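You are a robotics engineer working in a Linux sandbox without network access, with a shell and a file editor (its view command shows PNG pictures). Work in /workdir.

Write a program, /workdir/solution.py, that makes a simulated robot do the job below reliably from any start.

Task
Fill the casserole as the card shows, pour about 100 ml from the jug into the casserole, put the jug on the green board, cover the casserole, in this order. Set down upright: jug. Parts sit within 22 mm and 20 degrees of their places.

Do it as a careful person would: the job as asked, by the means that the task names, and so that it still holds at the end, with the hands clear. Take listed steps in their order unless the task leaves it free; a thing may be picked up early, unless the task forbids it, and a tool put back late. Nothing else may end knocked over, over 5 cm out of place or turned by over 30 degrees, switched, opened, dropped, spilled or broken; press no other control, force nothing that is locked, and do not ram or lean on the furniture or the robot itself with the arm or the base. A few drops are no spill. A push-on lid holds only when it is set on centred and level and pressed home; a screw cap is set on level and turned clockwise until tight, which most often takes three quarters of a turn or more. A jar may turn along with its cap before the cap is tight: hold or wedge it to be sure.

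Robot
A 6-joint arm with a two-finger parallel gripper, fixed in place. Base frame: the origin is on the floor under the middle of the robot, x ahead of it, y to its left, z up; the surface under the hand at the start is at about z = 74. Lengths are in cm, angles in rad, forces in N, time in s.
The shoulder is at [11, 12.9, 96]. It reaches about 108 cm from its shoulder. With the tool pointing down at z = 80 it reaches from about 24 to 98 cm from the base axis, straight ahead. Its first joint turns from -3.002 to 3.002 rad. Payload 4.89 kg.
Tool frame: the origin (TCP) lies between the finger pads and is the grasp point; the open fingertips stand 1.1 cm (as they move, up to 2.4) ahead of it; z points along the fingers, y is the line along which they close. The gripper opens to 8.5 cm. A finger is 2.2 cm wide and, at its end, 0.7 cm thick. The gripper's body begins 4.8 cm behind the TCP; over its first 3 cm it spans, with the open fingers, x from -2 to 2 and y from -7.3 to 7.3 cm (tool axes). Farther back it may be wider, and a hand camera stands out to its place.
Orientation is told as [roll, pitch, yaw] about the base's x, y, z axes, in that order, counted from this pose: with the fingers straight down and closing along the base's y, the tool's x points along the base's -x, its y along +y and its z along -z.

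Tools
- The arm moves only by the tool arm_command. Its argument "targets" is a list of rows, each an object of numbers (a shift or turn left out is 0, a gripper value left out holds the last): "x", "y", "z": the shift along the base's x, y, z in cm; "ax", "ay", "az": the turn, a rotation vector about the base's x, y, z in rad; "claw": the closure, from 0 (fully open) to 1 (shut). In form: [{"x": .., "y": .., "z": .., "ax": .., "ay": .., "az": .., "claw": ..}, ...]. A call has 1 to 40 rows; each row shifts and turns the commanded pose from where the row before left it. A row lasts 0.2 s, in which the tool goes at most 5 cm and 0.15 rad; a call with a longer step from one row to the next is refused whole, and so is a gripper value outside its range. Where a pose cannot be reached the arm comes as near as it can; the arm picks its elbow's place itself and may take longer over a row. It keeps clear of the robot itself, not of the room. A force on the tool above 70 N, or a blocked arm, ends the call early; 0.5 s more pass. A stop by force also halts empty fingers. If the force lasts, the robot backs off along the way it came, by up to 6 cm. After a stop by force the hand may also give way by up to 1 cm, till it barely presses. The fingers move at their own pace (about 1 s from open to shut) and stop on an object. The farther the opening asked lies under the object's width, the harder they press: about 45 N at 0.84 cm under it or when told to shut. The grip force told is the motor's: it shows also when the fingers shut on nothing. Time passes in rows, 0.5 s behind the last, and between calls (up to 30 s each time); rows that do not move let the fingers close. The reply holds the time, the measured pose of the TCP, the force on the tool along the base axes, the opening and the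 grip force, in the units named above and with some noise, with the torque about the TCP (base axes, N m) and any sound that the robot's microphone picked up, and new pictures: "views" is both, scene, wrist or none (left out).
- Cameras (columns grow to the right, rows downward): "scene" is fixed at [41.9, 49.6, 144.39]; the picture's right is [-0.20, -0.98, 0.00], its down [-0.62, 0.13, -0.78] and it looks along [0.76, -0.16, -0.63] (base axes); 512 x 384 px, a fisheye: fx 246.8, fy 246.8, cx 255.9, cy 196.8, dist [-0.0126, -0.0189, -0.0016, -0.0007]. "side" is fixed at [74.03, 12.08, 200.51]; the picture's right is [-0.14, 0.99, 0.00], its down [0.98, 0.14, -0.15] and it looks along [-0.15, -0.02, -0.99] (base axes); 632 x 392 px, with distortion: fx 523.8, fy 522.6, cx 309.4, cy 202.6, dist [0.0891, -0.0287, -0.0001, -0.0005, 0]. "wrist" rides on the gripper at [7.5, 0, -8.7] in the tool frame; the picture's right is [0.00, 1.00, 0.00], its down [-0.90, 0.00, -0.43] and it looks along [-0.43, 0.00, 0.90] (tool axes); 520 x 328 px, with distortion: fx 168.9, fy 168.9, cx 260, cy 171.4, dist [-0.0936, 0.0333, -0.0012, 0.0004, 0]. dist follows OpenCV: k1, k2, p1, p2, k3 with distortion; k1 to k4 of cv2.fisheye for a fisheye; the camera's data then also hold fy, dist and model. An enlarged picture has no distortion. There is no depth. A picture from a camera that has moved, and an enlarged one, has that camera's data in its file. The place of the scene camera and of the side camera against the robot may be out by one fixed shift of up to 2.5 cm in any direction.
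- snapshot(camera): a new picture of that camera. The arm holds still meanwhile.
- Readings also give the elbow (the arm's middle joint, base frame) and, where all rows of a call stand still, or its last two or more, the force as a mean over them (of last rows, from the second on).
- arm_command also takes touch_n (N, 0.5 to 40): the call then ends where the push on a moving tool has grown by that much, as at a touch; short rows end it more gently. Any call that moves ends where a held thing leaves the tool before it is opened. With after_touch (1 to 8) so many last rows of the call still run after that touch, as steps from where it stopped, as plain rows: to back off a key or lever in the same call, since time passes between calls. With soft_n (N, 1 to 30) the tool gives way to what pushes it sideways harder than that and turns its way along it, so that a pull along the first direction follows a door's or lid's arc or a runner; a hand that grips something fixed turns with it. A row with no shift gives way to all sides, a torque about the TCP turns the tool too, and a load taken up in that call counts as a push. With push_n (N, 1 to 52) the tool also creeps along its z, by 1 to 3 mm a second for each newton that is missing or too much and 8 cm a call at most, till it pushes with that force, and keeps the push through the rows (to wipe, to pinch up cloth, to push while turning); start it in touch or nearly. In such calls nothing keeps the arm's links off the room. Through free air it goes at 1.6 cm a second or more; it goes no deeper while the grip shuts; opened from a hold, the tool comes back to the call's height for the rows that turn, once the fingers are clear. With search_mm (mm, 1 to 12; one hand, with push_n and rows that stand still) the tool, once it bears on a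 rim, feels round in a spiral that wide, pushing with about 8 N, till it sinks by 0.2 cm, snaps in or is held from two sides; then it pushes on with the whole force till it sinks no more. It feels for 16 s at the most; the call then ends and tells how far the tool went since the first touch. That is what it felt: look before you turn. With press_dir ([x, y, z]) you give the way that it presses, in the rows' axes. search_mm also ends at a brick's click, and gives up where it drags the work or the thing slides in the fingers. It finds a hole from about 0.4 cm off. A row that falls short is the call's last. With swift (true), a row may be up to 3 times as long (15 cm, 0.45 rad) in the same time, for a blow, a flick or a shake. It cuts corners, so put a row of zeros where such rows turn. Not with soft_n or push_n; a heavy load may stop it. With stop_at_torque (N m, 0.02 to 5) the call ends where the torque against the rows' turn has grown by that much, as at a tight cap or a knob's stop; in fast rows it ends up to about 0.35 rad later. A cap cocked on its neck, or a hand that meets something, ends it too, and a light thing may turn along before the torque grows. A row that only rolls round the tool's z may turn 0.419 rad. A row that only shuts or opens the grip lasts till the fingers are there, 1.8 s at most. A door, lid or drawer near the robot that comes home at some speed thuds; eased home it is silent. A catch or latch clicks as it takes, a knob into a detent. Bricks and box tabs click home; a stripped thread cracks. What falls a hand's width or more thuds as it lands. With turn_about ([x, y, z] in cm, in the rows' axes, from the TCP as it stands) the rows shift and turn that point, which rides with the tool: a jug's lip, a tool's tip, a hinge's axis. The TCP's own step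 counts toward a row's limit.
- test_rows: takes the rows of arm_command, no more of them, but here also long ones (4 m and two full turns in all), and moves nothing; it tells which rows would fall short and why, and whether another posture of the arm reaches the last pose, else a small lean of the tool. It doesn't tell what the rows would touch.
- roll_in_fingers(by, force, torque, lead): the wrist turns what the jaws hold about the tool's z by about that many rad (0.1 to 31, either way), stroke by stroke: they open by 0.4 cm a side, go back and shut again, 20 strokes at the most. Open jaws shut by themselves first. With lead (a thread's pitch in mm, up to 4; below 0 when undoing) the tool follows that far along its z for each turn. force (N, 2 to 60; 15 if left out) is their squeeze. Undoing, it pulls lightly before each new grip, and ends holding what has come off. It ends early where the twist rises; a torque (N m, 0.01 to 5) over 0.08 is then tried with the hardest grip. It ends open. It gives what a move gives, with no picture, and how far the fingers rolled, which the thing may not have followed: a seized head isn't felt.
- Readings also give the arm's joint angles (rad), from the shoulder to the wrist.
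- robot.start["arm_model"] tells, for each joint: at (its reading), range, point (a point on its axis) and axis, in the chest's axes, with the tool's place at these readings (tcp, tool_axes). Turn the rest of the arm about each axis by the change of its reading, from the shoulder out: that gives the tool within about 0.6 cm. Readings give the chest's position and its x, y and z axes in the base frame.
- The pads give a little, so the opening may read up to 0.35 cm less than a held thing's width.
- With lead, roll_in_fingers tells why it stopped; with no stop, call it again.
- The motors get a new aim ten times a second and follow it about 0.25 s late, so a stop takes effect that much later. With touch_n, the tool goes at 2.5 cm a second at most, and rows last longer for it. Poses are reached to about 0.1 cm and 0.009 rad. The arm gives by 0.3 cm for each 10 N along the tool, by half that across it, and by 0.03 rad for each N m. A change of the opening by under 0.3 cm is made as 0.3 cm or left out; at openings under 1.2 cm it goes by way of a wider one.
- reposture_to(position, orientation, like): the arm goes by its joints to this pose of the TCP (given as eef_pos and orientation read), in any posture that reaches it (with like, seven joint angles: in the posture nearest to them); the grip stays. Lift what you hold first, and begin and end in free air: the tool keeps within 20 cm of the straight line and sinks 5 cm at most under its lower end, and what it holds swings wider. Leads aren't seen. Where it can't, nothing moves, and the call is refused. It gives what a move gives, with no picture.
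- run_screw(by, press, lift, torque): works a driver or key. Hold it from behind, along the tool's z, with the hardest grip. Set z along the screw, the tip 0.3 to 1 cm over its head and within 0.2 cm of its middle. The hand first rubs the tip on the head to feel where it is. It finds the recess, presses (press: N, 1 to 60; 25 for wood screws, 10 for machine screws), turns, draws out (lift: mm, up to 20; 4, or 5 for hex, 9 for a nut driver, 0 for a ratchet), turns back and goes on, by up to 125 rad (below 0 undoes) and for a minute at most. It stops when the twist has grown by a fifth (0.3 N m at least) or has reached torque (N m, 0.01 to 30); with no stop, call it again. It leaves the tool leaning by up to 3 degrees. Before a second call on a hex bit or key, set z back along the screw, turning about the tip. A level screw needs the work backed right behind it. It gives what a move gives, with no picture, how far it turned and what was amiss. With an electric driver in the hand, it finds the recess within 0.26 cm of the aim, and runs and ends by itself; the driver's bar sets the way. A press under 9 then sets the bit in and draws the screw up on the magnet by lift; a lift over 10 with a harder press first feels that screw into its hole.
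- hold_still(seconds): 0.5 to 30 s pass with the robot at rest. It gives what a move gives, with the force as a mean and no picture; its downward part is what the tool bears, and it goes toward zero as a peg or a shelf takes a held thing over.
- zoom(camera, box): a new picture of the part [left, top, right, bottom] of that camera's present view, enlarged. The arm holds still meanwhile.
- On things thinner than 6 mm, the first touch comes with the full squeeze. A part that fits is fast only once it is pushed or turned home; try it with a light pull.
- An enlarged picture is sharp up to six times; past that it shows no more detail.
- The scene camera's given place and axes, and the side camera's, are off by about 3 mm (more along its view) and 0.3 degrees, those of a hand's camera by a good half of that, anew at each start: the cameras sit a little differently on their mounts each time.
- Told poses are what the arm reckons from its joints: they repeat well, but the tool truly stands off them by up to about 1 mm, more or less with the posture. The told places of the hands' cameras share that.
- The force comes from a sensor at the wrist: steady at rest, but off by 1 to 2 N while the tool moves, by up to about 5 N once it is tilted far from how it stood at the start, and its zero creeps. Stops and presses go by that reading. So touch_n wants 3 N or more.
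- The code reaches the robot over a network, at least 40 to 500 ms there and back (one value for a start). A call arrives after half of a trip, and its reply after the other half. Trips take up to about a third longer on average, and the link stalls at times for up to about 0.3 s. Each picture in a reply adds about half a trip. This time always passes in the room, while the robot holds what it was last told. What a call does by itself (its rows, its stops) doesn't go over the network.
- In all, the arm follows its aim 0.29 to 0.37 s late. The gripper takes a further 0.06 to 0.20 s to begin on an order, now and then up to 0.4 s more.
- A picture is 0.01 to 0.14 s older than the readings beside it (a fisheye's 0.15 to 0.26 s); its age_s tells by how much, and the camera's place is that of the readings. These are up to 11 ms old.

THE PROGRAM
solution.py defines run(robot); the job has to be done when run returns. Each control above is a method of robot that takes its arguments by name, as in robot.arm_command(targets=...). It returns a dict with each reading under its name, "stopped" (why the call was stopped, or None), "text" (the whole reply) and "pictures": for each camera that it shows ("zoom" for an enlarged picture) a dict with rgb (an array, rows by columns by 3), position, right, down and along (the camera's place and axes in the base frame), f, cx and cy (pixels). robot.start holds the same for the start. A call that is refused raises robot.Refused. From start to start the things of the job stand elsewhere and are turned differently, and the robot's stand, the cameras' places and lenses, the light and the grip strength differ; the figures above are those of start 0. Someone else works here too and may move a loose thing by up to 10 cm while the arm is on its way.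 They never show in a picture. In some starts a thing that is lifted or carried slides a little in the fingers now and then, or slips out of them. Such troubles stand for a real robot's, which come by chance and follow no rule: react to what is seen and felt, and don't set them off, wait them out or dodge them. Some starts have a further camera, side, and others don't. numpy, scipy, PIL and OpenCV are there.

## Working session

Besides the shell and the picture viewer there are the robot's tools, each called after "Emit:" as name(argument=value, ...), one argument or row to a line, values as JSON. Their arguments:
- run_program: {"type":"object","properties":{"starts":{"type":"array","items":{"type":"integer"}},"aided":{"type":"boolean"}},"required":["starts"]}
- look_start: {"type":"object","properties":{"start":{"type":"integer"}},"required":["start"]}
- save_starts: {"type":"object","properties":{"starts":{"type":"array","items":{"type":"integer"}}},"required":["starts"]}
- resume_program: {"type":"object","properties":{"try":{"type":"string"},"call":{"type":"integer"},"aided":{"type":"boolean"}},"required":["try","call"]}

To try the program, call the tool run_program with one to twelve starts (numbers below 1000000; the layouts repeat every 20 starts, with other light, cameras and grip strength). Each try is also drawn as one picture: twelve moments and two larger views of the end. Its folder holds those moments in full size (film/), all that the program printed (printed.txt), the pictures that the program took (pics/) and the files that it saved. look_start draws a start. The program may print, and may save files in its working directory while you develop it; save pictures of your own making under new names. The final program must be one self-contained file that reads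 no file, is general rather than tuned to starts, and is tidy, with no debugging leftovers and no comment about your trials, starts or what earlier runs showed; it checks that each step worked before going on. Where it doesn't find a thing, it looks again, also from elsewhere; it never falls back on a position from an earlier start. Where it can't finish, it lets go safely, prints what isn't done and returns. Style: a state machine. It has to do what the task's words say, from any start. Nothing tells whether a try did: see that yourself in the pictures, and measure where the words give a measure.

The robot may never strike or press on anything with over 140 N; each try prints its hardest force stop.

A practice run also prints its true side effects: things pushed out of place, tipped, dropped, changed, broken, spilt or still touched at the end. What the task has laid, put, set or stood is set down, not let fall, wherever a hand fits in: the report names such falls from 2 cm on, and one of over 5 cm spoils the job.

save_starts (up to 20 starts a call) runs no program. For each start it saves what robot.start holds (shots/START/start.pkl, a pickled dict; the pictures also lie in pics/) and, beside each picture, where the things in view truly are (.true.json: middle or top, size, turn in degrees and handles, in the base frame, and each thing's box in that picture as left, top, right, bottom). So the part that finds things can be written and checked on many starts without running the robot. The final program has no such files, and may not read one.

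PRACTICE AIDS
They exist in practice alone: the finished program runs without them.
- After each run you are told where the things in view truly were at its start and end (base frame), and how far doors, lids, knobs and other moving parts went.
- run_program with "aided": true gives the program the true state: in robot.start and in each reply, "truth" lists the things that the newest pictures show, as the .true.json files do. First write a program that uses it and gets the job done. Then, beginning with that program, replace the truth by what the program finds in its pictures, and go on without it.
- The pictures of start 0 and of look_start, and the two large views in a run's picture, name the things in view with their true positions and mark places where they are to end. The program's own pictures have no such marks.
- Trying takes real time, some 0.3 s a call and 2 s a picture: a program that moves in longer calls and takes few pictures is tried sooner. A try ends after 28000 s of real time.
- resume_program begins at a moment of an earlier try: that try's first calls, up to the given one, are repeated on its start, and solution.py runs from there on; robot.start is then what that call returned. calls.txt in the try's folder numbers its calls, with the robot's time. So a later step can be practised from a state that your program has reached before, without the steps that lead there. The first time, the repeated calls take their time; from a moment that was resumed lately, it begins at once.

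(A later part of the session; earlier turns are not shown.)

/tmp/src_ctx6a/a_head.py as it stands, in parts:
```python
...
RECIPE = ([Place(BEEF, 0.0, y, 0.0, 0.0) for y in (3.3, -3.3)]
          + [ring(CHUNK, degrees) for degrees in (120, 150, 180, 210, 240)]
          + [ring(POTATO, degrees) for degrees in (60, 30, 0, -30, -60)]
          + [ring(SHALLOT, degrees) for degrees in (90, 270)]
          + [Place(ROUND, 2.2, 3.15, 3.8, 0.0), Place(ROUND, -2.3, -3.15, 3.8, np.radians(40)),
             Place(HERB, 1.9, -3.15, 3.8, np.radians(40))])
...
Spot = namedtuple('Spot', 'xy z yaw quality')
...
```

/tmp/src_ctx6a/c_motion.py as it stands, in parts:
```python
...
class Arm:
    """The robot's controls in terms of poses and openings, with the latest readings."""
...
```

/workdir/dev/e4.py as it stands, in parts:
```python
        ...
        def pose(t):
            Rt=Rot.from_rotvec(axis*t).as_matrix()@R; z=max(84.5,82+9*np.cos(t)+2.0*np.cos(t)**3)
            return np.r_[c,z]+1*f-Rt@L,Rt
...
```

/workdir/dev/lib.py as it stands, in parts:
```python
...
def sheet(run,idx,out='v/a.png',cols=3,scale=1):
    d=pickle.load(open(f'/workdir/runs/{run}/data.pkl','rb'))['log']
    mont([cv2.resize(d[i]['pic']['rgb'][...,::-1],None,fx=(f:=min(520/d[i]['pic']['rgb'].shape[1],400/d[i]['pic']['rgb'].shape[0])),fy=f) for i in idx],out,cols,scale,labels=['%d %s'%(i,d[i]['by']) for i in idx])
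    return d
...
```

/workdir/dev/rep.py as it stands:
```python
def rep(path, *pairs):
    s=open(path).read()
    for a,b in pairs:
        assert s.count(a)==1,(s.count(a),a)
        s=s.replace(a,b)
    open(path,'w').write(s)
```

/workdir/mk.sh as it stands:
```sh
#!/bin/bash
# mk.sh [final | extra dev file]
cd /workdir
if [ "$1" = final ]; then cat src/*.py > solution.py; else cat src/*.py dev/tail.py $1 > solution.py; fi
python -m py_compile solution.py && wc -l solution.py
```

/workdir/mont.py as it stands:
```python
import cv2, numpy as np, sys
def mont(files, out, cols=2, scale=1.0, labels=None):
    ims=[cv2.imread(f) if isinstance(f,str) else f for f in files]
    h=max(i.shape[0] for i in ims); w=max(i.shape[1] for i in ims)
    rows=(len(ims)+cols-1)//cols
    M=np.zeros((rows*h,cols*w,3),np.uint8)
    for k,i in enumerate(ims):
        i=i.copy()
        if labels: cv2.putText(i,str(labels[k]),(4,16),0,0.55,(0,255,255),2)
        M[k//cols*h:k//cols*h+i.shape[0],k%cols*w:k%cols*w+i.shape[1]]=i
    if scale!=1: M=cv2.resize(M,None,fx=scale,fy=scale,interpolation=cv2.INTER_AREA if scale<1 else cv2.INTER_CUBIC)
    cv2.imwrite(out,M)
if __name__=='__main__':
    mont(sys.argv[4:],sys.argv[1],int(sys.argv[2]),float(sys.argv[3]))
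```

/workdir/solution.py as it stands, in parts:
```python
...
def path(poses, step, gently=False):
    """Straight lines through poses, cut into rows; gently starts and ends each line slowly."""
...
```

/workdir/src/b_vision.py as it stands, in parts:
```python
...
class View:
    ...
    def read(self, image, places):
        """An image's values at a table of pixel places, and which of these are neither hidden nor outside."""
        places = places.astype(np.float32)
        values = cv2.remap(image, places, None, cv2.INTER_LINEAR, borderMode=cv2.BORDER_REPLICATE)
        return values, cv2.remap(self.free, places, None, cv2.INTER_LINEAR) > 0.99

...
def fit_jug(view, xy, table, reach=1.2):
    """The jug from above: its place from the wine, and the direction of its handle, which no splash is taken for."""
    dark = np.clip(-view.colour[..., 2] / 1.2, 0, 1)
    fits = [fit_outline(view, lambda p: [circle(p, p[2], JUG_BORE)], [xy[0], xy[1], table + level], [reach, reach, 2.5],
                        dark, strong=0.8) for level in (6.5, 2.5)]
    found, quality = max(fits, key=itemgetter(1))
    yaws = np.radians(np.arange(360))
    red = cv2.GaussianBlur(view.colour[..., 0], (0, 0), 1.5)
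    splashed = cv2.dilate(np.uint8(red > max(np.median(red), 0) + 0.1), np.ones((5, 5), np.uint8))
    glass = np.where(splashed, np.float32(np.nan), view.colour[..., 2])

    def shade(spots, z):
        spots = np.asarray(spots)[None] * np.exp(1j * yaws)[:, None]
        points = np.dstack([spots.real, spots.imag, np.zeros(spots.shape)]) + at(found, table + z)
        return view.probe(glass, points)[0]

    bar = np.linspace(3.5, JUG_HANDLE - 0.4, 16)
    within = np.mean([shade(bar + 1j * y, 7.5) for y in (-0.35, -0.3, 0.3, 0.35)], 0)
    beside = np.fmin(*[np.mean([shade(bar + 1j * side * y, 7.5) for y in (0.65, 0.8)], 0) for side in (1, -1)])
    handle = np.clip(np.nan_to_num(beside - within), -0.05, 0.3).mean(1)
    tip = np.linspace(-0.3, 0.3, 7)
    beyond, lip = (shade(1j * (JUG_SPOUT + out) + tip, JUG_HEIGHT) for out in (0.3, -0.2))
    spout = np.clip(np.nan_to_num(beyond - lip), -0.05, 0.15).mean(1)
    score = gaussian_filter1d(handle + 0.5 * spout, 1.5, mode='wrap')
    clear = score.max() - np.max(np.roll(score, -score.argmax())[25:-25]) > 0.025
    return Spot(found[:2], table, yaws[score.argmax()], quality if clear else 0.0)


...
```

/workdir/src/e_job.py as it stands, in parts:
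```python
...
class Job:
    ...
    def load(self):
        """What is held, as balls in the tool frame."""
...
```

Emit:
run_program(
  starts=[132,129],
  aided=true,
)

```text
start 132: the program ran to its end; ended at 785 s after 303 calls; force stops 0; side effects: none; picture: runs/053_start132/film.png
truly, at the start (base frame, cm): casserole middle [70.5, -42.7, 78.3], turned -138.0 degrees; seared beef joint middle [47.8, -53.7, 76.7], turned -47.0 degrees; seared beef joint middle [56.2, -63.6, 76.7], turned -52.0 degrees; carrot chunk middle [25.5, -68.6, 76.2], turned 7.0 degrees; carrot chunk middle [29.6, -73.5, 76.2], turned -46.0 degrees; carrot chunk middle [33.7, -78.4, 76.2], turned 94.0 degrees; carrot chunk middle [37.9, -83.3, 76.2], turned 3.0 degrees; carrot chunk middle [30.3, -64.5, 76.2], turned -4.0 degrees; potato half middle [35.1, -60.5, 76.0], turned 42.0 degrees; potato half middle [39.2, -65.3, 76.0], turned 132.0 degrees; potato half middle [43.4, -70.2, 76.0], turned 66.0 degrees; potato half middle [47.5, -75.1, 76.0], turned -14.0 degrees; potato half middle [42.7, -79.2, 76.0], turned 57.0 degrees; peeled shallot middle [34.4, -69.4, 76.4], turned -43.0 degrees; peeled shallot middle [38.5, -74.3, 76.4], turned 38.0 degrees; carrot round middle [40.2, -56.1, 75.4], turned 64.0 degrees
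truly, at the end (base frame, cm): casserole middle [70.5, -42.7, 78.3], turned -138.0 degrees; seared beef joint middle [68.3, -40.4, 76.4], turned 41.0 degrees; seared beef joint middle [72.7, -45.3, 76.4], turned 42.0 degrees; carrot chunk middle [73.3, -34.3, 75.9], turned -26.0 degrees; carrot chunk middle [77.3, -36.8, 75.9], turned -112.0 degrees; carrot chunk middle [79.1, -40.9, 75.9], turned 176.0 degrees; carrot chunk middle [78.9, -45.4, 75.9], turned 56.0 degrees; carrot chunk middle [68.6, -34.0, 75.9], turned -13.0 degrees; potato half middle [61.9, -40.1, 75.8], turned 163.0 degrees; potato half middle [61.7, -44.9, 75.8], turned -168.0 degrees; potato half middle [64.1, -49.0, 75.8], turned 43.0 degrees; potato half middle [67.9, -51.3, 75.8], turned -106.0 degrees; potato half middle [72.4, -51.6, 75.8], turned 100.0 degrees; peeled shallot middle [64.4, -36.1, 76.2], turned -23.0 degrees; peeled shallot middle [76.4, -49.3, 76.2], turned 57.0 degrees; carrot round middle [70.0, -38.9, 78.9], turned 69.0 degrees
Done: filled, 99 ml poured, the jug on the board, the lid on.

start 129: the program ran to its end; ended at 651 s after 315 calls; force stops 0; side effects: none; picture: runs/053_start129/film.png
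truly, at the start (base frame, cm): casserole middle [61.6, -42.9, 78.3], turned -138.0 degrees; seared beef joint middle [33.2, -48.3, 76.7], turned -44.0 degrees; seared beef joint middle [42.1, -57.8, 76.7], turned -49.0 degrees; carrot chunk middle [11.6, -64.1, 76.2], turned 10.0 degrees; carrot chunk middle [15.9, -68.8, 76.2], turned -44.0 degrees; carrot chunk middle [20.3, -73.5, 76.2], turned 96.0 degrees; carrot chunk middle [24.6, -78.2, 76.2], turned 6.0 degrees; carrot chunk middle [16.2, -59.9, 76.2], turned -2.0 degrees; potato half middle [20.8, -55.6, 76.0], turned 44.0 degrees; potato half middle [25.2, -60.3, 76.0], turned 134.0 degrees; potato half middle [29.5, -65.0, 76.0], turned 69.0 degrees; potato half middle [33.9, -69.7, 76.0], turned -11.0 degrees; potato half middle [29.2, -73.9, 76.0], turned 59.0 degrees; peeled shallot middle [20.5, -64.5, 76.4], turned -41.0 degrees; peeled shallot middle [24.9, -69.2, 76.4], turned 40.0 degrees; carrot round middle [25.7, -51.0, 75.4], turned 66.0 degrees
truly, at the end (base frame, cm): casserole middle [61.6, -42.9, 78.3], turned -138.0 degrees; seared beef joint middle [59.4, -40.5, 76.4], turned 42.0 degrees; seared beef joint middle [63.8, -45.5, 76.4], turned 42.0 degrees; carrot chunk middle [64.4, -34.4, 75.9], turned -13.0 degrees; carrot chunk middle [68.3, -36.9, 75.9], turned -105.0 degrees; carrot chunk middle [70.2, -41.1, 75.9], turned -173.0 degrees; carrot chunk middle [70.1, -45.5, 75.9], turned 65.0 degrees; carrot chunk middle [59.7, -34.1, 75.9], turned 0.0 degrees; potato half middle [53.0, -40.3, 75.8], turned 160.0 degrees; potato half middle [52.8, -45.0, 75.8], turned -168.0 degrees; potato half middle [55.0, -49.2, 75.8], turned 42.0 degrees; potato half middle [59.1, -51.4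, 75.8], turned -106.0 degrees; potato half middle [63.5, -51.6, 75.8], turned 99.0 degrees; peeled shallot middle [55.5, -36.3, 76.2], turned -11.0 degrees; peeled shallot middle [67.6, -49.5, 76.2], turned 64.0 degrees; carrot round middle [61.1, -39.0, 78.9], turned 81.0 degrees
618 again: the arm was stopped (stopped in row 6: the held thing left the tool; the commanded pose is now the measured one)
Done: filled, 99 ml poured, the jug on the board, the lid on.
```

```bash
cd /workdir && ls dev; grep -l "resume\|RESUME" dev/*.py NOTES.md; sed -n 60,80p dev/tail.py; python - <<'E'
import pickle
d=pickle.load(open('/workdir/runs/053_start132/data.pkl','rb')); print(d['room'],d['table'],d['log'][-1]['grey'])
import pickle
s=pickle.load(open('/workdir/shots/12/start.pkl','rb')); print(s.keys())
E
```

```text
an.py
base.py
e1.py
e2.py
e3.py
e4.py
jugset.py
jugtest.py
lib.py
pots.py
rep.py
slips.py
t1.py
t10.py
t11.py
t12.py
t13.py
t14.py
t15.py
t16.py
t17.py
t18.py
t19.py
t2.py
t20.py
t21.py
t22.py
t23.py
t24.py
t25.py
t26.py
t27.py
t28.py
t29.py
t3.py
t30.py
t31.py
t32.py
t33.py
t4.py
t40.py
t41.py
t42.py
t5.py
t6.py
t7.py
t8.py
t9.py
tail.py
tailog.sh
tr.py
upsets.py
verify.py
wall.py
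wall2.py
x_bay.py
x_beef.py
x_drop.py
x_drop2.py
x_firm.py
x_first.py
x_handle.py
x_herb.py
x_herb2.py
x_late.py
x_nofill.py
x_plan.py
x_reach.py
x_spill.py
x_survey.py
x_tip.py
x_weigh.py
x_wood.py
    finally:
        r = job.room
        _pk.dump(dict(log=_LOG, room={k: (tuple(v) if v else None) for k, v in vars(r).items() if k in ('pot', 'card', 'board', 'jug', 'lid')}, table=r.table, trim=job.arm.trim), open('data.pkl', 'wb'))
{'pot': (array([ 70.47779131, -42.81534643]), np.float64(74.01591628702451), np.float64(-2.399827721492203), 0.9930555555555556), 'card': (array([ 83.80207303, -49.8183687 ]), np.float64(73.65), np.float64(-0.8813912722571363), np.float64(0.8635154200924768)), 'board': (array([ 42.15396222, -66.88887176]), np.float64(74.8159162870245), np.float64(0.7014835553457055), np.float64(0.9447992582775299)), 'jug': (array([ 42.11507256, -66.93062846]), np.float64(74.8159162870245), np.float64(0.7853981633974474), 1.0), 'lid': (array([ 70.47779131, -42.81534643]), np.float64(81.91591628702452), 0.0, 1.0)} 74.01591628702451 [179. 191. 199.]
dict_keys(['stopped', 'text', 't', 'eef_pos', 'orientation', 'ft_force', 'moment', 'grip_width', 'gripper_force', 'joint angles', 'elbow', 'chest position', 'chest axes', 'pictures', 'arm_model'])
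```

```bash
cd /workdir && cat dev/x_late.py; cat > dev/x_resume.py <<'E'
import pickle as _p2
_init = Arm.__init__
def _init2(self, robot):
    r = robot._r
    first = _p2.loads(bytes.fromhex('@@'))
    snap = r.snapshot(camera='wrist')
    r.start.setdefault('arm_model', first)
    r.start['pictures'] = snap['pictures']
    _init(self, robot)
Arm.__init__ = _init2
def DEV(job):
    r = job.room
    r.table = 74.016
    r.pot = Spot(np.array([70.478, -42.815]), r.table, -2.3998, 1.)
    r.card = Spot(np.array([83.8, -49.82]), 73.65, -0.8814, 1.)
    r.board = Spot(np.array([42.154, -66.889]), 74.816, 0.7015, 1.)
    r.jug = Spot(job.arm.pose.xyz[:2], r.table, 0., 0.)
    r.filled = list(RECIPE); job.surveyed = job.inspected = True
    job.arm.grey = np.array([179., 191, 199]); job.arm.opening = 8.5
E
python - <<'E'
import pickle
s=pickle.load(open('/workdir/shots/12/start.pkl','rb'))
t=open('/workdir/dev/x_resume.py').read().replace('@@',pickle.dumps(s['arm_model']).hex())
open('/workdir/dev/x_resume.py','w').write(t)
E
./mk.sh dev/x_resume.py
```

```text
import random as _rnd
def DEV(job):
    arm, room = job.arm, job.room
    rng = _rnd.Random(int(abs(arm.pose.xyz[0]) * 1000) + 5)
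    def off(spot, lo=2, hi=9):
        d = rng.uniform(lo, hi) * heading(rng.uniform(0, 6.28))[:2]; print('belief off', d.round(1)); return spot._replace(xy=spot.xy + d)
    done = Counter()
    pp = job.place_piece
    def place_piece():
        done['pp'] += 1
        if done['pp'] == 9: room.pot = off(room.pot)
        return pp()
    job.place_piece = place_piece
    mj = job.measure_jug
    def measure_jug(aside=0.0):
        r = mj(aside); done['jug'] += 1
        if r and done['jug'] == 1: room.jug = off(room.jug)
        return r
    job.measure_jug = measure_jug
    gw = job.gauge_wine
    def gauge_wine():
        done['gw'] += 1
        if done['gw'] == 1: room.pot = off(room.pot)
        return gw()
    job.gauge_wine = gauge_wine
    pj = job.put_jug
    def put_jug():
        done['pj'] += 1
        if done['pj'] == 1: room.board = off(room.board, 3, 9)
        return pj()
    job.put_jug = put_jug
    cv = job.cover
    def cover():
        done['cv'] += 1
        if done['cv'] == 1:
            w = arm.asked; arm.grip(w + 2.5); arm.grip(w); print('lid dropped', arm.pose.xyz.round(0)); job.keep_hold()
        if done['cv'] == 2: room.pot = off(room.pot)
        return cv()
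    job.cover = cover
    fl = globals()['fit_lid']
    def fit_lid2(*a, **k):
        r = fl(*a, **k)
        if _S['state'] == 'take_lid':
            done['lid'] += 1
            if done['lid'] == 1: r = off(r)
        return r
    globals()['fit_lid'] = fit_lid2
2041 solution.py
```

Emit:
resume_program(
  try="runs/052_start132",
  call=282,
  aided=true,
)

```text
start 132: the program ran to its end; ended at 866 s after 61 calls; force stops 0; side effects: none; picture: runs/054_start132/film.png
truly, at the start (base frame, cm): casserole middle [70.5, -42.7, 78.3], turned -138.0 degrees; seared beef joint middle [47.8, -53.7, 76.7], turned -47.0 degrees; seared beef joint middle [56.2, -63.6, 76.7], turned -52.0 degrees; carrot chunk middle [25.5, -68.6, 76.2], turned 7.0 degrees; carrot chunk middle [29.6, -73.5, 76.2], turned -46.0 degrees; carrot chunk middle [33.7, -78.4, 76.2], turned 94.0 degrees; carrot chunk middle [37.9, -83.3, 76.2], turned 3.0 degrees; carrot chunk middle [30.3, -64.5, 76.2], turned -4.0 degrees; potato half middle [35.1, -60.5, 76.0], turned 42.0 degrees; potato half middle [39.2, -65.3, 76.0], turned 132.0 degrees; potato half middle [43.4, -70.2, 76.0], turned 66.0 degrees; potato half middle [47.5, -75.1, 76.0], turned -14.0 degrees; potato half middle [42.7, -79.2, 76.0], turned 57.0 degrees; peeled shallot middle [34.4, -69.4, 76.4], turned -43.0 degrees; peeled shallot middle [38.5, -74.3, 76.4], turned 38.0 degrees; carrot round middle [40.2, -56.1, 75.4], turned 64.0 degrees
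truly, at the end (base frame, cm): casserole middle [70.5, -42.7, 78.3], turned -138.0 degrees; seared beef joint middle [68.2, -40.4, 76.4], turned 42.0 degrees; seared beef joint middle [72.7, -45.3, 76.4], turned 42.0 degrees; carrot chunk middle [73.2, -34.3, 75.9], turned -27.0 degrees; carrot chunk middle [77.2, -36.7, 75.9], turned -107.0 degrees; carrot chunk middle [79.1, -40.9, 75.9], turned -179.0 degrees; carrot chunk middle [79.0, -45.5, 75.9], turned 56.0 degrees; carrot chunk middle [68.6, -34.1, 75.9], turned -13.0 degrees; potato half middle [61.9, -40.1, 75.8], turned 155.0 degrees; potato half middle [61.6, -44.9, 75.8], turned -169.0 degrees; potato half middle [64.0, -49.0, 75.8], turned 41.0 degrees; potato half middle [67.9, -51.4, 75.8], turned -106.0 degrees; potato half middle [72.4, -51.6, 75.8], turned 102.0 degrees; peeled shallot middle [64.4, -36.1, 76.2], turned -24.0 degrees; peeled shallot middle [76.4, -49.3, 76.2], turned 58.0 degrees; carrot round middle [70.0, -38.9, 78.9], turned 69.0 degrees
Done: filled, 102 ml poured, the jug on the board, the lid on.
```

```bash
cd /workdir && grep -E "STATE|fit_jug|wine_level|DIST" runs/054_start132/log.txt | cut -c1-130; python - <<'E'
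exec(open('/workdir/dev/lib.py').read())
d=pickle.load(open('runs/054_start132/data.pkl','rb'))['log']
sheet('054_start132',list(range(min(len(d),16))),cols=4,scale=.7)
E
```

```text
 713.5 STATE decide
 713.5 STATE take_jug
 719.7      fit_jug -> [ 68.94 -13.88] z74.02 y40 q1.00
 719.7      fit_jug -> [ 68.94 -13.88] z74.02 y40 q1.00
 727.8      wine_level -> [74.06, 115.01]
 731.4      wine_level -> [73.98, 115.76]
 734.6      wine_level -> [74.02, 115.76]
 738.0      wine_level -> [73.98, 114.27]
 744.2 STATE decide
 744.2 STATE gauge_wine
 749.2      wine_level -> [95.94, 114.27]
 749.2 STATE pour
 776.5 STATE gauge_wine
 781.0      wine_level -> [95.98, 12.61]
 781.0 STATE put_jug
 792.4      wine_level -> [84.65, 13.36]
 803.7 STATE check_jug
 809.0 STATE decide
 809.0 STATE take_lid
 809.0 STATE search_jug_and_lid
 823.1 STATE decide
 823.1 STATE take_lid
 844.6 STATE cover
 862.9 STATE check_lid
 865.3 STATE decide
 865.3 STATE finish
```

View /workdir/v/a.png

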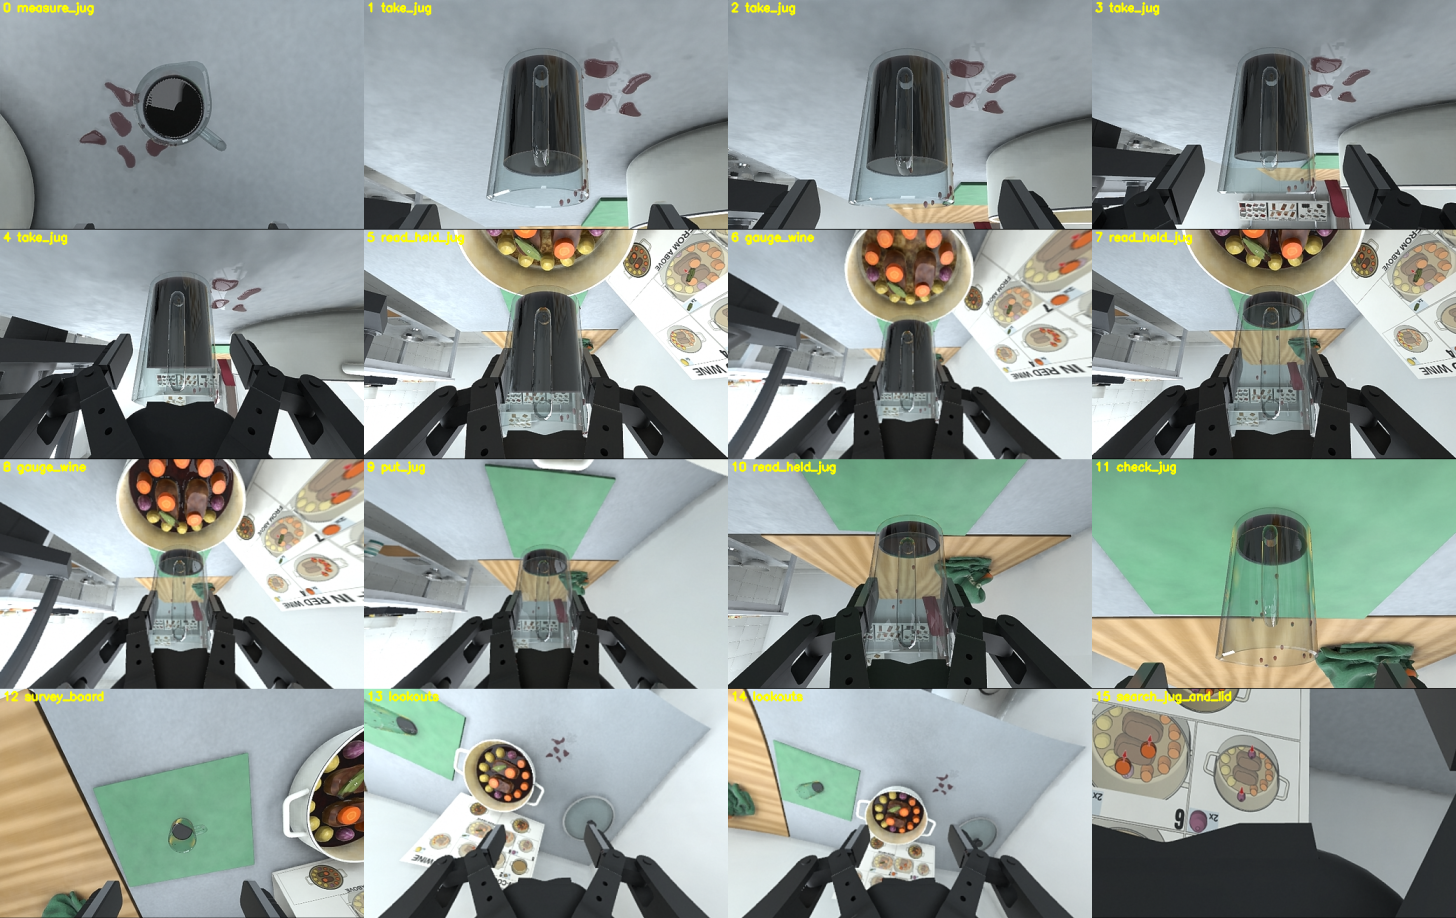

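```bash
cd /workdir && python - <<'E'
import sys; sys.path.insert(0,'/workdir/dev')
from rep import rep
rep('src/b_vision.py',('"""The jug from above: its place from the wine, and the direction of its handle, which no splash is taken for."""',
 '"""The jug from above: its place from the wine, and the direction of its handle; red patches do not count."""'))
E
./mk.sh final && awk 'length>125' solution.py | wc -l; cp solution.py /tmp/final_055.py; cp -r src /tmp/src_ctx6b; grep -n "open(\|truth\|pickle\|import os\|sleep" solution.py
```

```text
1960 solution.py
0
```

Emit:
run_program(
  starts=[140,141,142,143,144,145,146,147,148,149],
)

```text
start 140: the program ran to its end; ended at 648 s after 304 calls; force stops 0; side effects: none; picture: runs/055_start140/film.png
truly, at the start (base frame, cm): casserole middle [69.1, 12.6, 78.3], turned -93.0 degrees; seared beef joint middle [66.6, -20.4, 76.7], turned 19.0 degrees; seared beef joint middle [79.1, -16.9, 76.7], turned 13.0 degrees; carrot chunk middle [70.8, -46.9, 76.2], turned 73.0 degrees; carrot chunk middle [76.9, -45.2, 76.2], turned 19.0 degrees; carrot chunk middle [83.1, -43.5, 76.2], turned 159.0 degrees; carrot chunk middle [89.2, -41.8, 76.2], turned 68.0 degrees; carrot chunk middle [69.1, -40.9, 76.2], turned 61.0 degrees; potato half middle [67.4, -34.8, 76.0], turned 107.0 degrees; potato half middle [73.5, -33.1, 76.0], turned -163.0 degrees; potato half middle [79.7, -31.4, 76.0], turned 131.0 degrees; potato half middle [85.9, -29.6, 76.0], turned 52.0 degrees; potato half middle [87.6, -35.7, 76.0], turned 122.0 degrees; peeled shallot middle [75.2, -39.1, 76.4], turned 22.0 degrees; peeled shallot middle [81.4, -37.4, 76.4], turned 103.0 degrees; carrot round middle [65.6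, -28.3, 75.4], turned 129.0 degrees
truly, at the end (base frame, cm): casserole middle [69.2, 12.6, 78.3], turned -93.0 degrees; seared beef joint middle [65.8, 12.7, 76.4], turned 86.0 degrees; seared beef joint middle [72.5, 12.4, 76.4], turned 87.0 degrees; carrot chunk middle [65.2, 20.7, 75.9], turned 41.0 degrees; carrot chunk middle [69.6, 21.6, 75.9], turned -41.0 degrees; carrot chunk middle [77.1, 16.7, 75.9], turned -144.0 degrees; carrot chunk middle [74.1, 20.1, 75.9], turned -28.0 degrees; carrot chunk middle [61.8, 17.5, 75.9], turned 61.0 degrees; potato half middle [61.3, 8.6, 75.8], turned -157.0 degrees; potato half middle [64.4, 4.9, 75.8], turned -125.0 degrees; potato half middle [69.0, 3.8, 75.8], turned 84.0 degrees; potato half middle [73.4, 4.7, 75.8], turned 117.0 degrees; potato half middle [76.8, 7.8, 75.8], turned 145.0 degrees; peeled shallot middle [60.2, 13.1, 76.2], turned 48.0 degrees; peeled shallot middle [78.1, 12.2, 76.2], turned 127.0 degrees; carrot round middle [66.1, 15.1, 78.9], turned 145.0 degrees
Done: filled, 99 ml poured, the jug on the board, the lid on.

start 141: the program ran to its end; ended at 680 s after 323 calls; force stops 0; side effects: none; picture: runs/055_start141/film.png
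truly, at the start (base frame, cm): casserole middle [62.4, 13.7, 78.3], turned -81.0 degrees; seared beef joint middle [41.8, -12.8, 76.7], turned -8.0 degrees; seared beef joint middle [54.5, -15.4, 76.7], turned -14.0 degrees; carrot chunk middle [33.4, -38.3, 76.2], turned 45.0 degrees; carrot chunk middle [39.7, -39.6, 76.2], turned -8.0 degrees; carrot chunk middle [45.9, -40.9, 76.2], turned 132.0 degrees; carrot chunk middle [52.2, -42.2, 76.2], turned 41.0 degrees; carrot chunk middle [34.6, -32.1, 76.2], turned 34.0 degrees; potato half middle [35.9, -26.0, 76.0], turned 80.0 degrees; potato half middle [42.2, -27.2, 76.0], turned 170.0 degrees; potato half middle [48.5, -28.5, 76.0], turned 104.0 degrees; potato half middle [54.7, -29.8, 76.0], turned 24.0 degrees; potato half middle [53.5, -36.0, 76.0], turned 95.0 degrees; peeled shallot middle [40.9, -33.4, 76.4], turned -5.0 degrees; peeled shallot middle [47.2, -34.7, 76.4], turned 76.0 degrees; carrot round middle [37.3, -19.4, 75.4], turned 102.0 degrees
truly, at the end (base frame, cm): casserole middle [62.4, 13.7, 78.3], turned -81.0 degrees; seared beef joint middle [59.2, 13.2, 76.4], turned -81.0 degrees; seared beef joint middle [65.8, 14.4, 76.4], turned -81.0 degrees; carrot chunk middle [56.7, 20.6, 75.9], turned 49.0 degrees; carrot chunk middle [61.0, 22.5, 75.9], turned -39.0 degrees; carrot chunk middle [65.6, 22.0, 75.9], turned -109.0 degrees; carrot chunk middle [69.3, 19.4, 75.9], turned 123.0 degrees; carrot chunk middle [53.9, 16.9, 75.9], turned 61.0 degrees; potato half middle [55.4, 7.9, 75.8], turned -142.0 degrees; potato half middle [59.3, 5.1, 75.8], turned -112.0 degrees; potato half middle [64.0, 5.0, 75.8], turned 96.0 degrees; potato half middle [68.2, 6.9, 75.8], turned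 -46.0 degrees; potato half middle [70.8, 10.6, 75.8], turned 168.0 degrees; peeled shallot middle [53.6, 12.2, 76.2], turned 49.0 degrees; peeled shallot middle [71.1, 15.2, 76.2], turned 126.0 degrees; carrot round middle [58.8, 15.4, 78.9], turned 107.0 degrees
Trying again: the fingers closed on no carrot chunk.
Done: filled, 102 ml poured, the jug on the board, the lid on.

start 142: the program ran to its end; ended at 783 s after 322 calls; force stops 0; side effects: none; picture: runs/055_start142/film.png
truly, at the start (base frame, cm): casserole middle [66.0, -45.1, 78.3], turned -134.0 degrees; seared beef joint middle [23.8, -88.5, 76.7], turned 110.0 degrees; seared beef joint middle [20.1, -76.0, 76.7], turned 104.0 degrees; carrot chunk middle [50.3, -83.9, 76.2], turned 163.0 degrees; carrot chunk middle [48.5, -77.7, 76.2], turned 110.0 degrees; carrot chunk middle [46.7, -71.6, 76.2], turned -110.0 degrees; carrot chunk middle [44.9, -65.5, 76.2], turned 159.0 degrees; carrot chunk middle [44.3, -85.7, 76.2], turned 152.0 degrees; potato half middle [38.2, -87.4, 76.0], turned -162.0 degrees; potato half middle [36.4, -81.3, 76.0], turned -72.0 degrees; potato half middle [34.6, -75.2, 76.0], turned -138.0 degrees; potato half middle [32.8, -69.0, 76.0], turned 142.0 degrees; potato half middle [38.8, -67.2, 76.0], turned -147.0 degrees; peeled shallot middle [42.4, -79.5, 76.4], turned 113.0 degrees; peeled shallot middle [40.6, -73.4, 76.4], turned -166.0 degrees; carrot round middle [31.8, -89.3, 75.4], turned -140.0 degrees
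truly, at the end (base frame, cm): casserole middle [66.0, -45.1, 78.3], turned -134.0 degrees; seared beef joint middle [68.7, -47.1, 76.4], turned 45.0 degrees; seared beef joint middle [63.7, -42.8, 76.4], turned 47.0 degrees; carrot chunk middle [68.3, -36.5, 75.9], turned -91.0 degrees; carrot chunk middle [74.7, -42.6, 75.9], turned -173.0 degrees; carrot chunk middle [72.3, -38.7, 75.9], turned -154.0 degrees; carrot chunk middle [63.7, -36.4, 75.9], turned 143.0 degrees; carrot chunk middle [74.8, -47.1, 75.9], turned -157.0 degrees; potato half middle [64.1, -53.9, 75.8], turned -99.0 degrees; potato half middle [68.5, -53.5, 75.8], turned -71.0 degrees; potato half middle [60.0, -51.5, 75.8], turned -134.0 degrees; potato half middle [57.4, -47.6, 75.8], turned -168.0 degrees; potato half middle [57.5, -42.9, 75.8], turned 167.0 degrees; peeled shallot middle [72.5, -51.1, 76.2], turned 134.0 degrees; peeled shallot middle [59.8, -38.8, 76.2], turned -147.0 degrees; carrot round middle [66.8, -48.9, 78.9], turned -115.0 degrees
Trying again: the fingers closed on no carrot chunk.
Done: filled, 100 ml poured, the jug on the board, the lid on.

start 143: the program ran to its end; ended at 659 s after 317 calls; force stops 0; side effects: none; picture: runs/055_start143/film.png
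truly, at the start (base frame, cm): casserole middle [68.6, 18.2, 78.3], turned -92.0 degrees; seared beef joint middle [40.9, -22.3, 76.7], turned 82.0 degrees; seared beef joint middle [43.3, -9.6, 76.7], turned 77.0 degrees; carrot chunk middle [66.6, -30.3, 76.2], turned 136.0 degrees; carrot chunk middle [67.8, -24.1, 76.2], turned 83.0 degrees; carrot chunk middle [68.9, -17.8, 76.2], turned -137.0 degrees; carrot chunk middle [70.1, -11.5, 76.2], turned 132.0 degrees; carrot chunk middle [60.4, -29.2, 76.2], turned 125.0 degrees; potato half middle [54.2, -28.0, 76.0], turned 171.0 degrees; potato half middle [55.4, -21.7, 76.0], turned -99.0 degrees; potato half middle [56.6, -15.4, 76.0], turned -165.0 degrees; potato half middle [57.8, -9.1, 76.0], turned 115.0 degrees; potato half middle [63.9, -10.3, 76.0], turned -174.0 degrees; peeled shallot middle [61.6, -22.9, 76.4], turned 86.0 degrees; peeled shallot middle [62.8, -16.6, 76.4], turned 167.0 degrees; carrot round middle [47.6, -26.8, 75.4], turned -167.0 degrees
truly, at the end (base frame, cm): casserole middle [68.6, 18.2, 78.3], turned -92.0 degrees; seared beef joint middle [71.9, 18.4, 76.4], turned 88.0 degrees; seared beef joint middle [65.2, 18.1, 76.4], turned 88.0 degrees; carrot chunk middle [68.7, 27.2, 75.9], turned 72.0 degrees; carrot chunk middle [76.3, 22.5, 75.9], turned 133.0 degrees; carrot chunk middle [73.1, 25.7, 75.9], turned -64.0 degrees; carrot chunk middle [64.2, 26.1, 75.9], turned 81.0 degrees; carrot chunk middle [61.0, 22.9, 75.9], turned 121.0 degrees; potato half middle [73.0, 10.5, 75.8], turned 116.0 degrees; potato half middle [60.8, 14.0, 75.8], turned 28.0 degrees; potato half middle [68.3, 9.2, 75.8], turned -97.0 degrees; potato half middle [64.0, 10.4, 75.8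], turned -123.0 degrees; potato half middle [76.1, 13.6, 75.8], turned 149.0 degrees; peeled shallot middle [77.4, 18.0, 76.2], turned 106.0 degrees; peeled shallot middle [59.5, 18.5, 76.2], turned -179.0 degrees; carrot round middle [71.6, 15.9, 78.9], turned -141.0 degrees
Trying again: the arm was stopped (stopped in row 7: the held thing left the tool; the commanded pose is now the measured one).
Done: filled, 101 ml poured, the jug on the board, the lid on.

start 144: the program ran to its end; ended at 17 s after 14 calls; force stops 0; side effects: none; picture: runs/055_start144/film.png
truly, at the start (base frame, cm): casserole middle [63.5, -53.6, 78.3], turned -138.0 degrees; seared beef joint middle [13.4, -63.2, 76.7], turned 44.0 degrees; seared beef joint middle [23.3, -54.8, 76.7], turned 38.0 degrees; carrot chunk middle [28.4, -85.6, 76.2], turned 97.0 degrees; carrot chunk middle [33.2, -81.4, 76.2], turned 44.0 degrees; carrot chunk middle [38.1, -77.3, 76.2], turned -176.0 degrees; carrot chunk middle [43.0, -73.2, 76.2], turned 93.0 degrees; carrot chunk middle [24.3, -80.8, 76.2], turned 86.0 degrees; potato half middle [20.2, -76.0, 76.0], turned 132.0 degrees; potato half middle [25.1, -71.8, 76.0], turned -138.0 degrees; potato half middle [29.9, -67.7, 76.0], turned 156.0 degrees; potato half middle [34.8, -63.6, 76.0], turned 76.0 degrees; potato half middle [38.9, -68.4, 76.0], turned 147.0 degrees; peeled shallot middle [29.2, -76.6, 76.4], turned 47.0 degrees; peeled shallot middle [34.0, -72.5, 76.4], turned 128.0 degrees; carrot round middle [15.9, -70.9, 75.4], turned 154.0 degrees
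truly, at the end (base frame, cm): casserole middle [63.5, -53.6, 78.3], turned -138.0 degrees; seared beef joint middle [13.4, -63.2, 76.7], turned 44.0 degrees; seared beef joint middle [23.3, -54.8, 76.7], turned 38.0 degrees; carrot chunk middle [28.4, -85.6, 76.2], turned 97.0 degrees; carrot chunk middle [33.2, -81.4, 76.2], turned 44.0 degrees; carrot chunk middle [38.1, -77.3, 76.2], turned -176.0 degrees; carrot chunk middle [43.0, -73.2, 76.2], turned 93.0 degrees; carrot chunk middle [24.3, -80.8, 76.2], turned 86.0 degrees; potato half middle [20.2, -76.0, 76.0], turned 132.0 degrees; potato half middle [25.1, -71.8, 76.0], turned -138.0 degrees; potato half middle [29.9, -67.7, 76.0], turned 156.0 degrees; potato half middle [34.8, -63.6, 76.0], turned 76.0 degrees; potato half middle [38.9, -68.4, 76.0], turned 147.0 degrees; peeled shallot middle [29.2, -76.6, 76.4], turned 47.0 degrees; peeled shallot middle [34.0, -72.5, 76.4], turned 128.0 degrees; carrot round middle [15.9, -70.9, 75.4], turned 154.0 degrees
Trying again: the arm did not get there.
Trying again: the arm did not get there.
Trying again: the arm did not get there.
Trying again: the arm did not get there.
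Stopped: could not find the casserole. Not done: filling the casserole, pouring the wine, putting the jug on the board, covering the casserole.
The hand may not be clear: the arm did not get there.

start 145: the program ran to its end; ended at 902 s after 594 calls; force stops 0; side effects: cs jug tipped; spilled 16 ml or g; something was spilt; picture: runs/055_start145/film.png
truly, at the start (base frame, cm): casserole middle [67.1, 8.9, 78.3], turned -93.0 degrees; seared beef joint middle [90.8, -41.7, 76.7], turned -162.0 degrees; seared beef joint middle [78.2, -45.0, 76.7], turned -167.0 degrees; carrot chunk middle [86.9, -15.1, 76.2], turned -108.0 degrees; carrot chunk middle [80.7, -16.7, 76.2], turned -162.0 degrees; carrot chunk middle [74.5, -18.4, 76.2], turned -22.0 degrees; carrot chunk middle [68.3, -20.0, 76.2], turned -112.0 degrees; carrot chunk middle [88.5, -21.2, 76.2], turned -120.0 degrees; potato half middle [90.1, -27.2, 76.0], turned -74.0 degrees; potato half middle [83.9, -28.9, 76.0], turned 17.0 degrees; potato half middle [77.8, -30.6, 76.0], turned -49.0 degrees; potato half middle [71.6, -32.2, 76.0], turned -129.0 degrees; potato half middle [69.9, -26.1, 76.0], turned -58.0 degrees; peeled shallot middle [82.3, -22.8, 76.4], turned -158.0 degrees; peeled shallot middle [76.1, -24.5, 76.4], turned -78.0 degrees; carrot round middle [91.9, -33.7, 75.4], turned -52.0 degrees
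truly, at the end (base frame, cm): casserole middle [67.1, 8.9, 78.3], turned -93.0 degrees; seared beef joint middle [63.7, 8.9, 76.4], turned -93.0 degrees; seared beef joint middle [70.4, 8.8, 76.4], turned -92.0 degrees; carrot chunk middle [71.8, 16.3, 75.9], turned -70.0 degrees; carrot chunk middle [67.6, 17.7, 75.9], turned -60.0 degrees; carrot chunk middle [59.4, 13.8, 75.9], turned -164.0 degrees; carrot chunk middle [63.0, 16.9, 75.9], turned -158.0 degrees; carrot chunk middle [74.9, 13.0, 75.9], turned -78.0 degrees; potato half middle [74.6, 4.0, 75.8], turned -30.0 degrees; potato half middle [71.3, 1.0, 75.8], turned -59.0 degrees; potato half middle [66.9, 0.1, 75.8], turned -89.0 degrees; potato half middle [62.4, 1.2, 75.8], turned -123.0 degrees; potato half middle [59.1, 4.7, 75.8], turned 26.0 degrees; peeled shallot middle [75.8, 8.4, 76.2], turned -144.0 degrees; peeled shallot middle [58.1, 9.2, 76.2], turned -61.0 degrees; carrot round middle [70.0, 6.3, 78.9], turned -37.0 degrees
Trying again: the arm was stopped (stopped in row 6: the held thing left the tool; the commanded pose is now the measured one).
Trying again: the fingers closed on no potato half.
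Stopped: could not find and take the jug. Not done: putting the jug on the board, covering the casserole.

start 146: the program ran to its end; ended at 651 s after 322 calls; force stops 0; side effects: none; picture: runs/055_start146/film.png
truly, at the start (base frame, cm): casserole middle [70.2, 15.5, 78.3], turned -89.0 degrees; seared beef joint middle [60.3, -38.6, 76.7], turned 175.0 degrees; seared beef joint middle [47.4, -36.9, 76.7], turned 170.0 degrees; carrot chunk middle [66.9, -12.6, 76.2], turned -131.0 degrees; carrot chunk middle [60.6, -11.7, 76.2], turned 176.0 degrees; carrot chunk middle [54.3, -10.9, 76.2], turned -45.0 degrees; carrot chunk middle [47.9, -10.0, 76.2], turned -135.0 degrees; carrot chunk middle [66.1, -18.8, 76.2], turned -142.0 degrees; potato half middle [65.2, -25.1, 76.0], turned -97.0 degrees; potato half middle [58.9, -24.2, 76.0], turned -6.0 degrees; potato half middle [52.5, -23.3, 76.0], turned -72.0 degrees; potato half middle [46.2, -22.5, 76.0], turned -152.0 degrees; potato half middle [47.1, -16.2, 76.0], turned -81.0 degrees; peeled shallot middle [59.7, -18.0, 76.4], turned 179.0 degrees; peeled shallot middle [53.4, -17.1, 76.4], turned -101.0 degrees; carrot round middle [64.3, -31.7, 75.4], turned -74.0 degrees
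truly, at the end (base frame, cm): casserole middle [70.2, 15.5, 78.3], turned -89.0 degrees; seared beef joint middle [73.5, 15.3, 76.4], turned -91.0 degrees; seared beef joint middle [66.9, 15.4, 76.4], turned -88.0 degrees; carrot chunk middle [74.5, 23.2, 75.9], turned -59.0 degrees; carrot chunk middle [70.1, 24.1, 75.9], turned -81.0 degrees; carrot chunk middle [65.5, 23.1, 75.9], turned -91.0 degrees; carrot chunk middle [62.4, 19.8, 75.9], turned -151.0 degrees; carrot chunk middle [77.8, 20.0, 75.9], turned -94.0 degrees; potato half middle [77.9, 11.1, 75.8], turned -29.0 degrees; potato half middle [74.8, 7.9, 75.8], turned -57.0 degrees; potato half middle [70.6, 6.5, 75.8], turned -86.0 degrees; potato half middle [66.0, 7.5, 75.8], turned -121.0 degrees; potato half middle [62.5, 10.8, 75.8], turned 33.0 degrees; peeled shallot middle [79.1, 15.6, 76.2], turned -144.0 degrees; peeled shallot middle [61.2, 15.3, 76.2], turned -80.0 degrees; carrot round middle [73.3, 13.4, 78.9], turned -49.0 degrees
Trying again: the fingers closed on no shallot.
Done: filled, 100 ml poured, the jug on the board, the lid on.

start 147: the program ran to its end; ended at 693 s after 322 calls; force stops 0; side effects: none; picture: runs/055_start147/film.png
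truly, at the start (base frame, cm): casserole middle [69.7, 15.0, 78.3], turned -88.0 degrees; seared beef joint middle [52.6, -20.9, 76.7], turned 25.0 degrees; seared beef joint middle [64.7, -16.0, 76.7], turned 20.0 degrees; carrot chunk middle [59.7, -46.8, 76.2], turned 79.0 degrees; carrot chunk middle [65.7, -44.4, 76.2], turned 26.0 degrees; carrot chunk middle [71.6, -42.0, 76.2], turned 165.0 degrees; carrot chunk middle [77.5, -39.6, 76.2], turned 75.0 degrees; carrot chunk middle [57.4, -41.0, 76.2], turned 67.0 degrees; potato half middle [55.0, -35.1, 76.0], turned 113.0 degrees; potato half middle [61.0, -32.7, 76.0], turned -156.0 degrees; potato half middle [66.9, -30.3, 76.0], turned 138.0 degrees; potato half middle [72.8, -27.9, 76.0], turned 58.0 degrees; potato half middle [75.2, -33.8, 76.0], turned 129.0 degrees; peeled shallot middle [63.3, -38.6, 76.4], turned 29.0 degrees; peeled shallot middle [69.3, -36.2, 76.4], turned 109.0 degrees; carrot round middle [52.5, -28.9, 75.4], turned 135.0 degrees
truly, at the end (base frame, cm): casserole middle [69.7, 15.0, 78.3], turned -88.0 degrees; seared beef joint middle [66.4, 14.8, 76.4], turned 92.0 degrees; seared beef joint middle [73.0, 14.9, 76.4], turned 92.0 degrees; carrot chunk middle [64.9, 22.6, 75.9], turned 62.0 degrees; carrot chunk middle [69.4, 24.0, 75.9], turned -27.0 degrees; carrot chunk middle [77.1, 19.7, 75.9], turned -159.0 degrees; carrot chunk middle [73.8, 22.9, 75.9], turned 49.0 degrees; carrot chunk middle [61.7, 19.2, 75.9], turned 78.0 degrees; potato half middle [62.1, 10.1, 75.8], turned -151.0 degrees; potato half middle [65.6, 6.8, 75.8], turned -118.0 degrees; potato half middle [70.2, 6.2, 75.8], turned 92.0 degrees; potato half middle [74.6, 7.5, 75.8], turned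 -55.0 degrees; potato half middle [77.6, 10.9, 75.8], turned 149.0 degrees; peeled shallot middle [60.7, 14.6, 76.2], turned 65.0 degrees; peeled shallot middle [78.5, 15.4, 76.2], turned 140.0 degrees; carrot round middle [66.4, 17.1, 78.9], turned 163.0 degrees
Trying again: the fingers closed on no carrot chunk.
Done: filled, 100 ml poured, the jug on the board, the lid on.

start 148: the program ran to its end; ended at 678 s after 323 calls; force stops 0; side effects: none; picture: runs/055_start148/film.png
truly, at the start (base frame, cm): casserole middle [62.4, -50.6, 78.3], turned -137.0 degrees; seared beef joint middle [21.1, -53.9, 76.7], turned -15.0 degrees; seared beef joint middle [33.5, -57.9, 76.7], turned -20.0 degrees; carrot chunk middle [10.0, -78.4, 76.2], turned 39.0 degrees; carrot chunk middle [16.0, -80.4, 76.2], turned -14.0 degrees; carrot chunk middle [22.1, -82.3, 76.2], turned 125.0 degrees; carrot chunk middle [28.2, -84.3, 76.2], turned 35.0 degrees; carrot chunk middle [11.9, -72.4, 76.2], turned 28.0 degrees; potato half middle [13.8, -66.4, 76.0], turned 73.0 degrees; potato half middle [19.9, -68.4, 76.0], turned 164.0 degrees; potato half middle [26.0, -70.3, 76.0], turned 98.0 degrees; potato half middle [32.1, -72.3, 76.0], turned 18.0 degrees; potato half middle [30.2, -78.3, 76.0], turned 89.0 degrees; peeled shallot middle [18.0, -74.4, 76.4], turned -11.0 degrees; peeled shallot middle [24.1, -76.3, 76.4], turned 69.0 degrees; carrot round middle [15.9, -60.0, 75.4], turned 96.0 degrees
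truly, at the end (base frame, cm): casserole middle [62.4, -50.6, 78.3], turned -137.0 degrees; seared beef joint middle [60.0, -48.4, 76.4], turned 42.0 degrees; seared beef joint middle [64.5, -53.1, 76.4], turned 43.0 degrees; carrot chunk middle [70.8, -53.2, 75.9], turned 134.0 degrees; carrot chunk middle [60.4, -41.9, 75.9], turned 52.0 degrees; carrot chunk middle [71.0, -48.8, 75.9], turned -139.0 degrees; carrot chunk middle [69.1, -44.6, 75.9], turned -27.0 degrees; carrot chunk middle [65.0, -42.2, 75.9], turned 12.0 degrees; potato half middle [53.5, -52.9, 75.8], turned -170.0 degrees; potato half middle [53.7, -48.0, 75.8], turned 161.0 degrees; potato half middle [60.0, -59.1, 75.8], turned 71.0 degrees; potato half middle [55.9, -56.9, 75.8], turned 44.0 degrees; potato half middle [64.4, -59.4, 75.8], turned 105.0 degrees; peeled shallot middle [56.2, -44.1, 76.2], turned 23.0 degrees; peeled shallot middle [68.3, -57.0, 76.2], turned 99.0 degrees; carrot round middle [61.8, -46.6, 78.9], turned 123.0 degrees
Trying again: the fingers closed on no carrot chunk.
Done: filled, 96 ml poured, the jug on the board, the lid on.

start 149: the program ran to its end; ended at 725 s after 322 calls; force stops 0; side effects: none; picture: runs/055_start149/film.png
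truly, at the start (base frame, cm): casserole middle [61.6, -42.9, 78.3], turned -138.0 degrees; seared beef joint middle [33.2, -48.3, 76.7], turned -44.0 degrees; seared beef joint middle [42.1, -57.8, 76.7], turned -49.0 degrees; carrot chunk middle [11.6, -64.1, 76.2], turned 10.0 degrees; carrot chunk middle [15.9, -68.8, 76.2], turned -44.0 degrees; carrot chunk middle [20.3, -73.5, 76.2], turned 96.0 degrees; carrot chunk middle [24.6, -78.2, 76.2], turned 6.0 degrees; carrot chunk middle [16.2, -59.9, 76.2], turned -2.0 degrees; potato half middle [20.8, -55.6, 76.0], turned 44.0 degrees; potato half middle [25.2, -60.3, 76.0], turned 134.0 degrees; potato half middle [29.5, -65.0, 76.0], turned 69.0 degrees; potato half middle [33.9, -69.7, 76.0], turned -11.0 degrees; potato half middle [29.2, -73.9, 76.0], turned 59.0 degrees; peeled shallot middle [20.5, -64.5, 76.4], turned -41.0 degrees; peeled shallot middle [24.9, -69.2, 76.4], turned 40.0 degrees; carrot round middle [25.7, -51.0, 75.4], turned 66.0 degrees
truly, at the end (base frame, cm): casserole middle [61.6, -42.9, 78.3], turned -138.0 degrees; seared beef joint middle [59.4, -40.5, 76.4], turned 41.0 degrees; seared beef joint middle [63.7, -45.6, 76.4], turned 43.0 degrees; carrot chunk middle [64.4, -34.5, 75.9], turned -12.0 degrees; carrot chunk middle [68.3, -36.9, 75.9], turned -101.0 degrees; carrot chunk middle [70.3, -41.1, 75.9], turned -141.0 degrees; carrot chunk middle [70.1, -45.6, 75.9], turned 65.0 degrees; carrot chunk middle [59.7, -34.1, 75.9], turned 1.0 degrees; potato half middle [53.1, -40.4, 75.8], turned 162.0 degrees; potato half middle [52.6, -45.2, 75.8], turned -171.0 degrees; potato half middle [55.3, -48.9, 75.8], turned 41.0 degrees; potato half middle [59.1, -51.5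, 75.8], turned -104.0 degrees; potato half middle [63.5, -51.6, 75.8], turned 110.0 degrees; peeled shallot middle [55.5, -36.3, 76.2], turned -11.0 degrees; peeled shallot middle [67.6, -49.5, 76.2], turned 67.0 degrees; carrot round middle [61.1, -39.1, 78.9], turned 81.0 degrees
Trying again: the fingers closed on no carrot chunk.
Done: filled, 101 ml poured, the jug on the board, the lid on.
```

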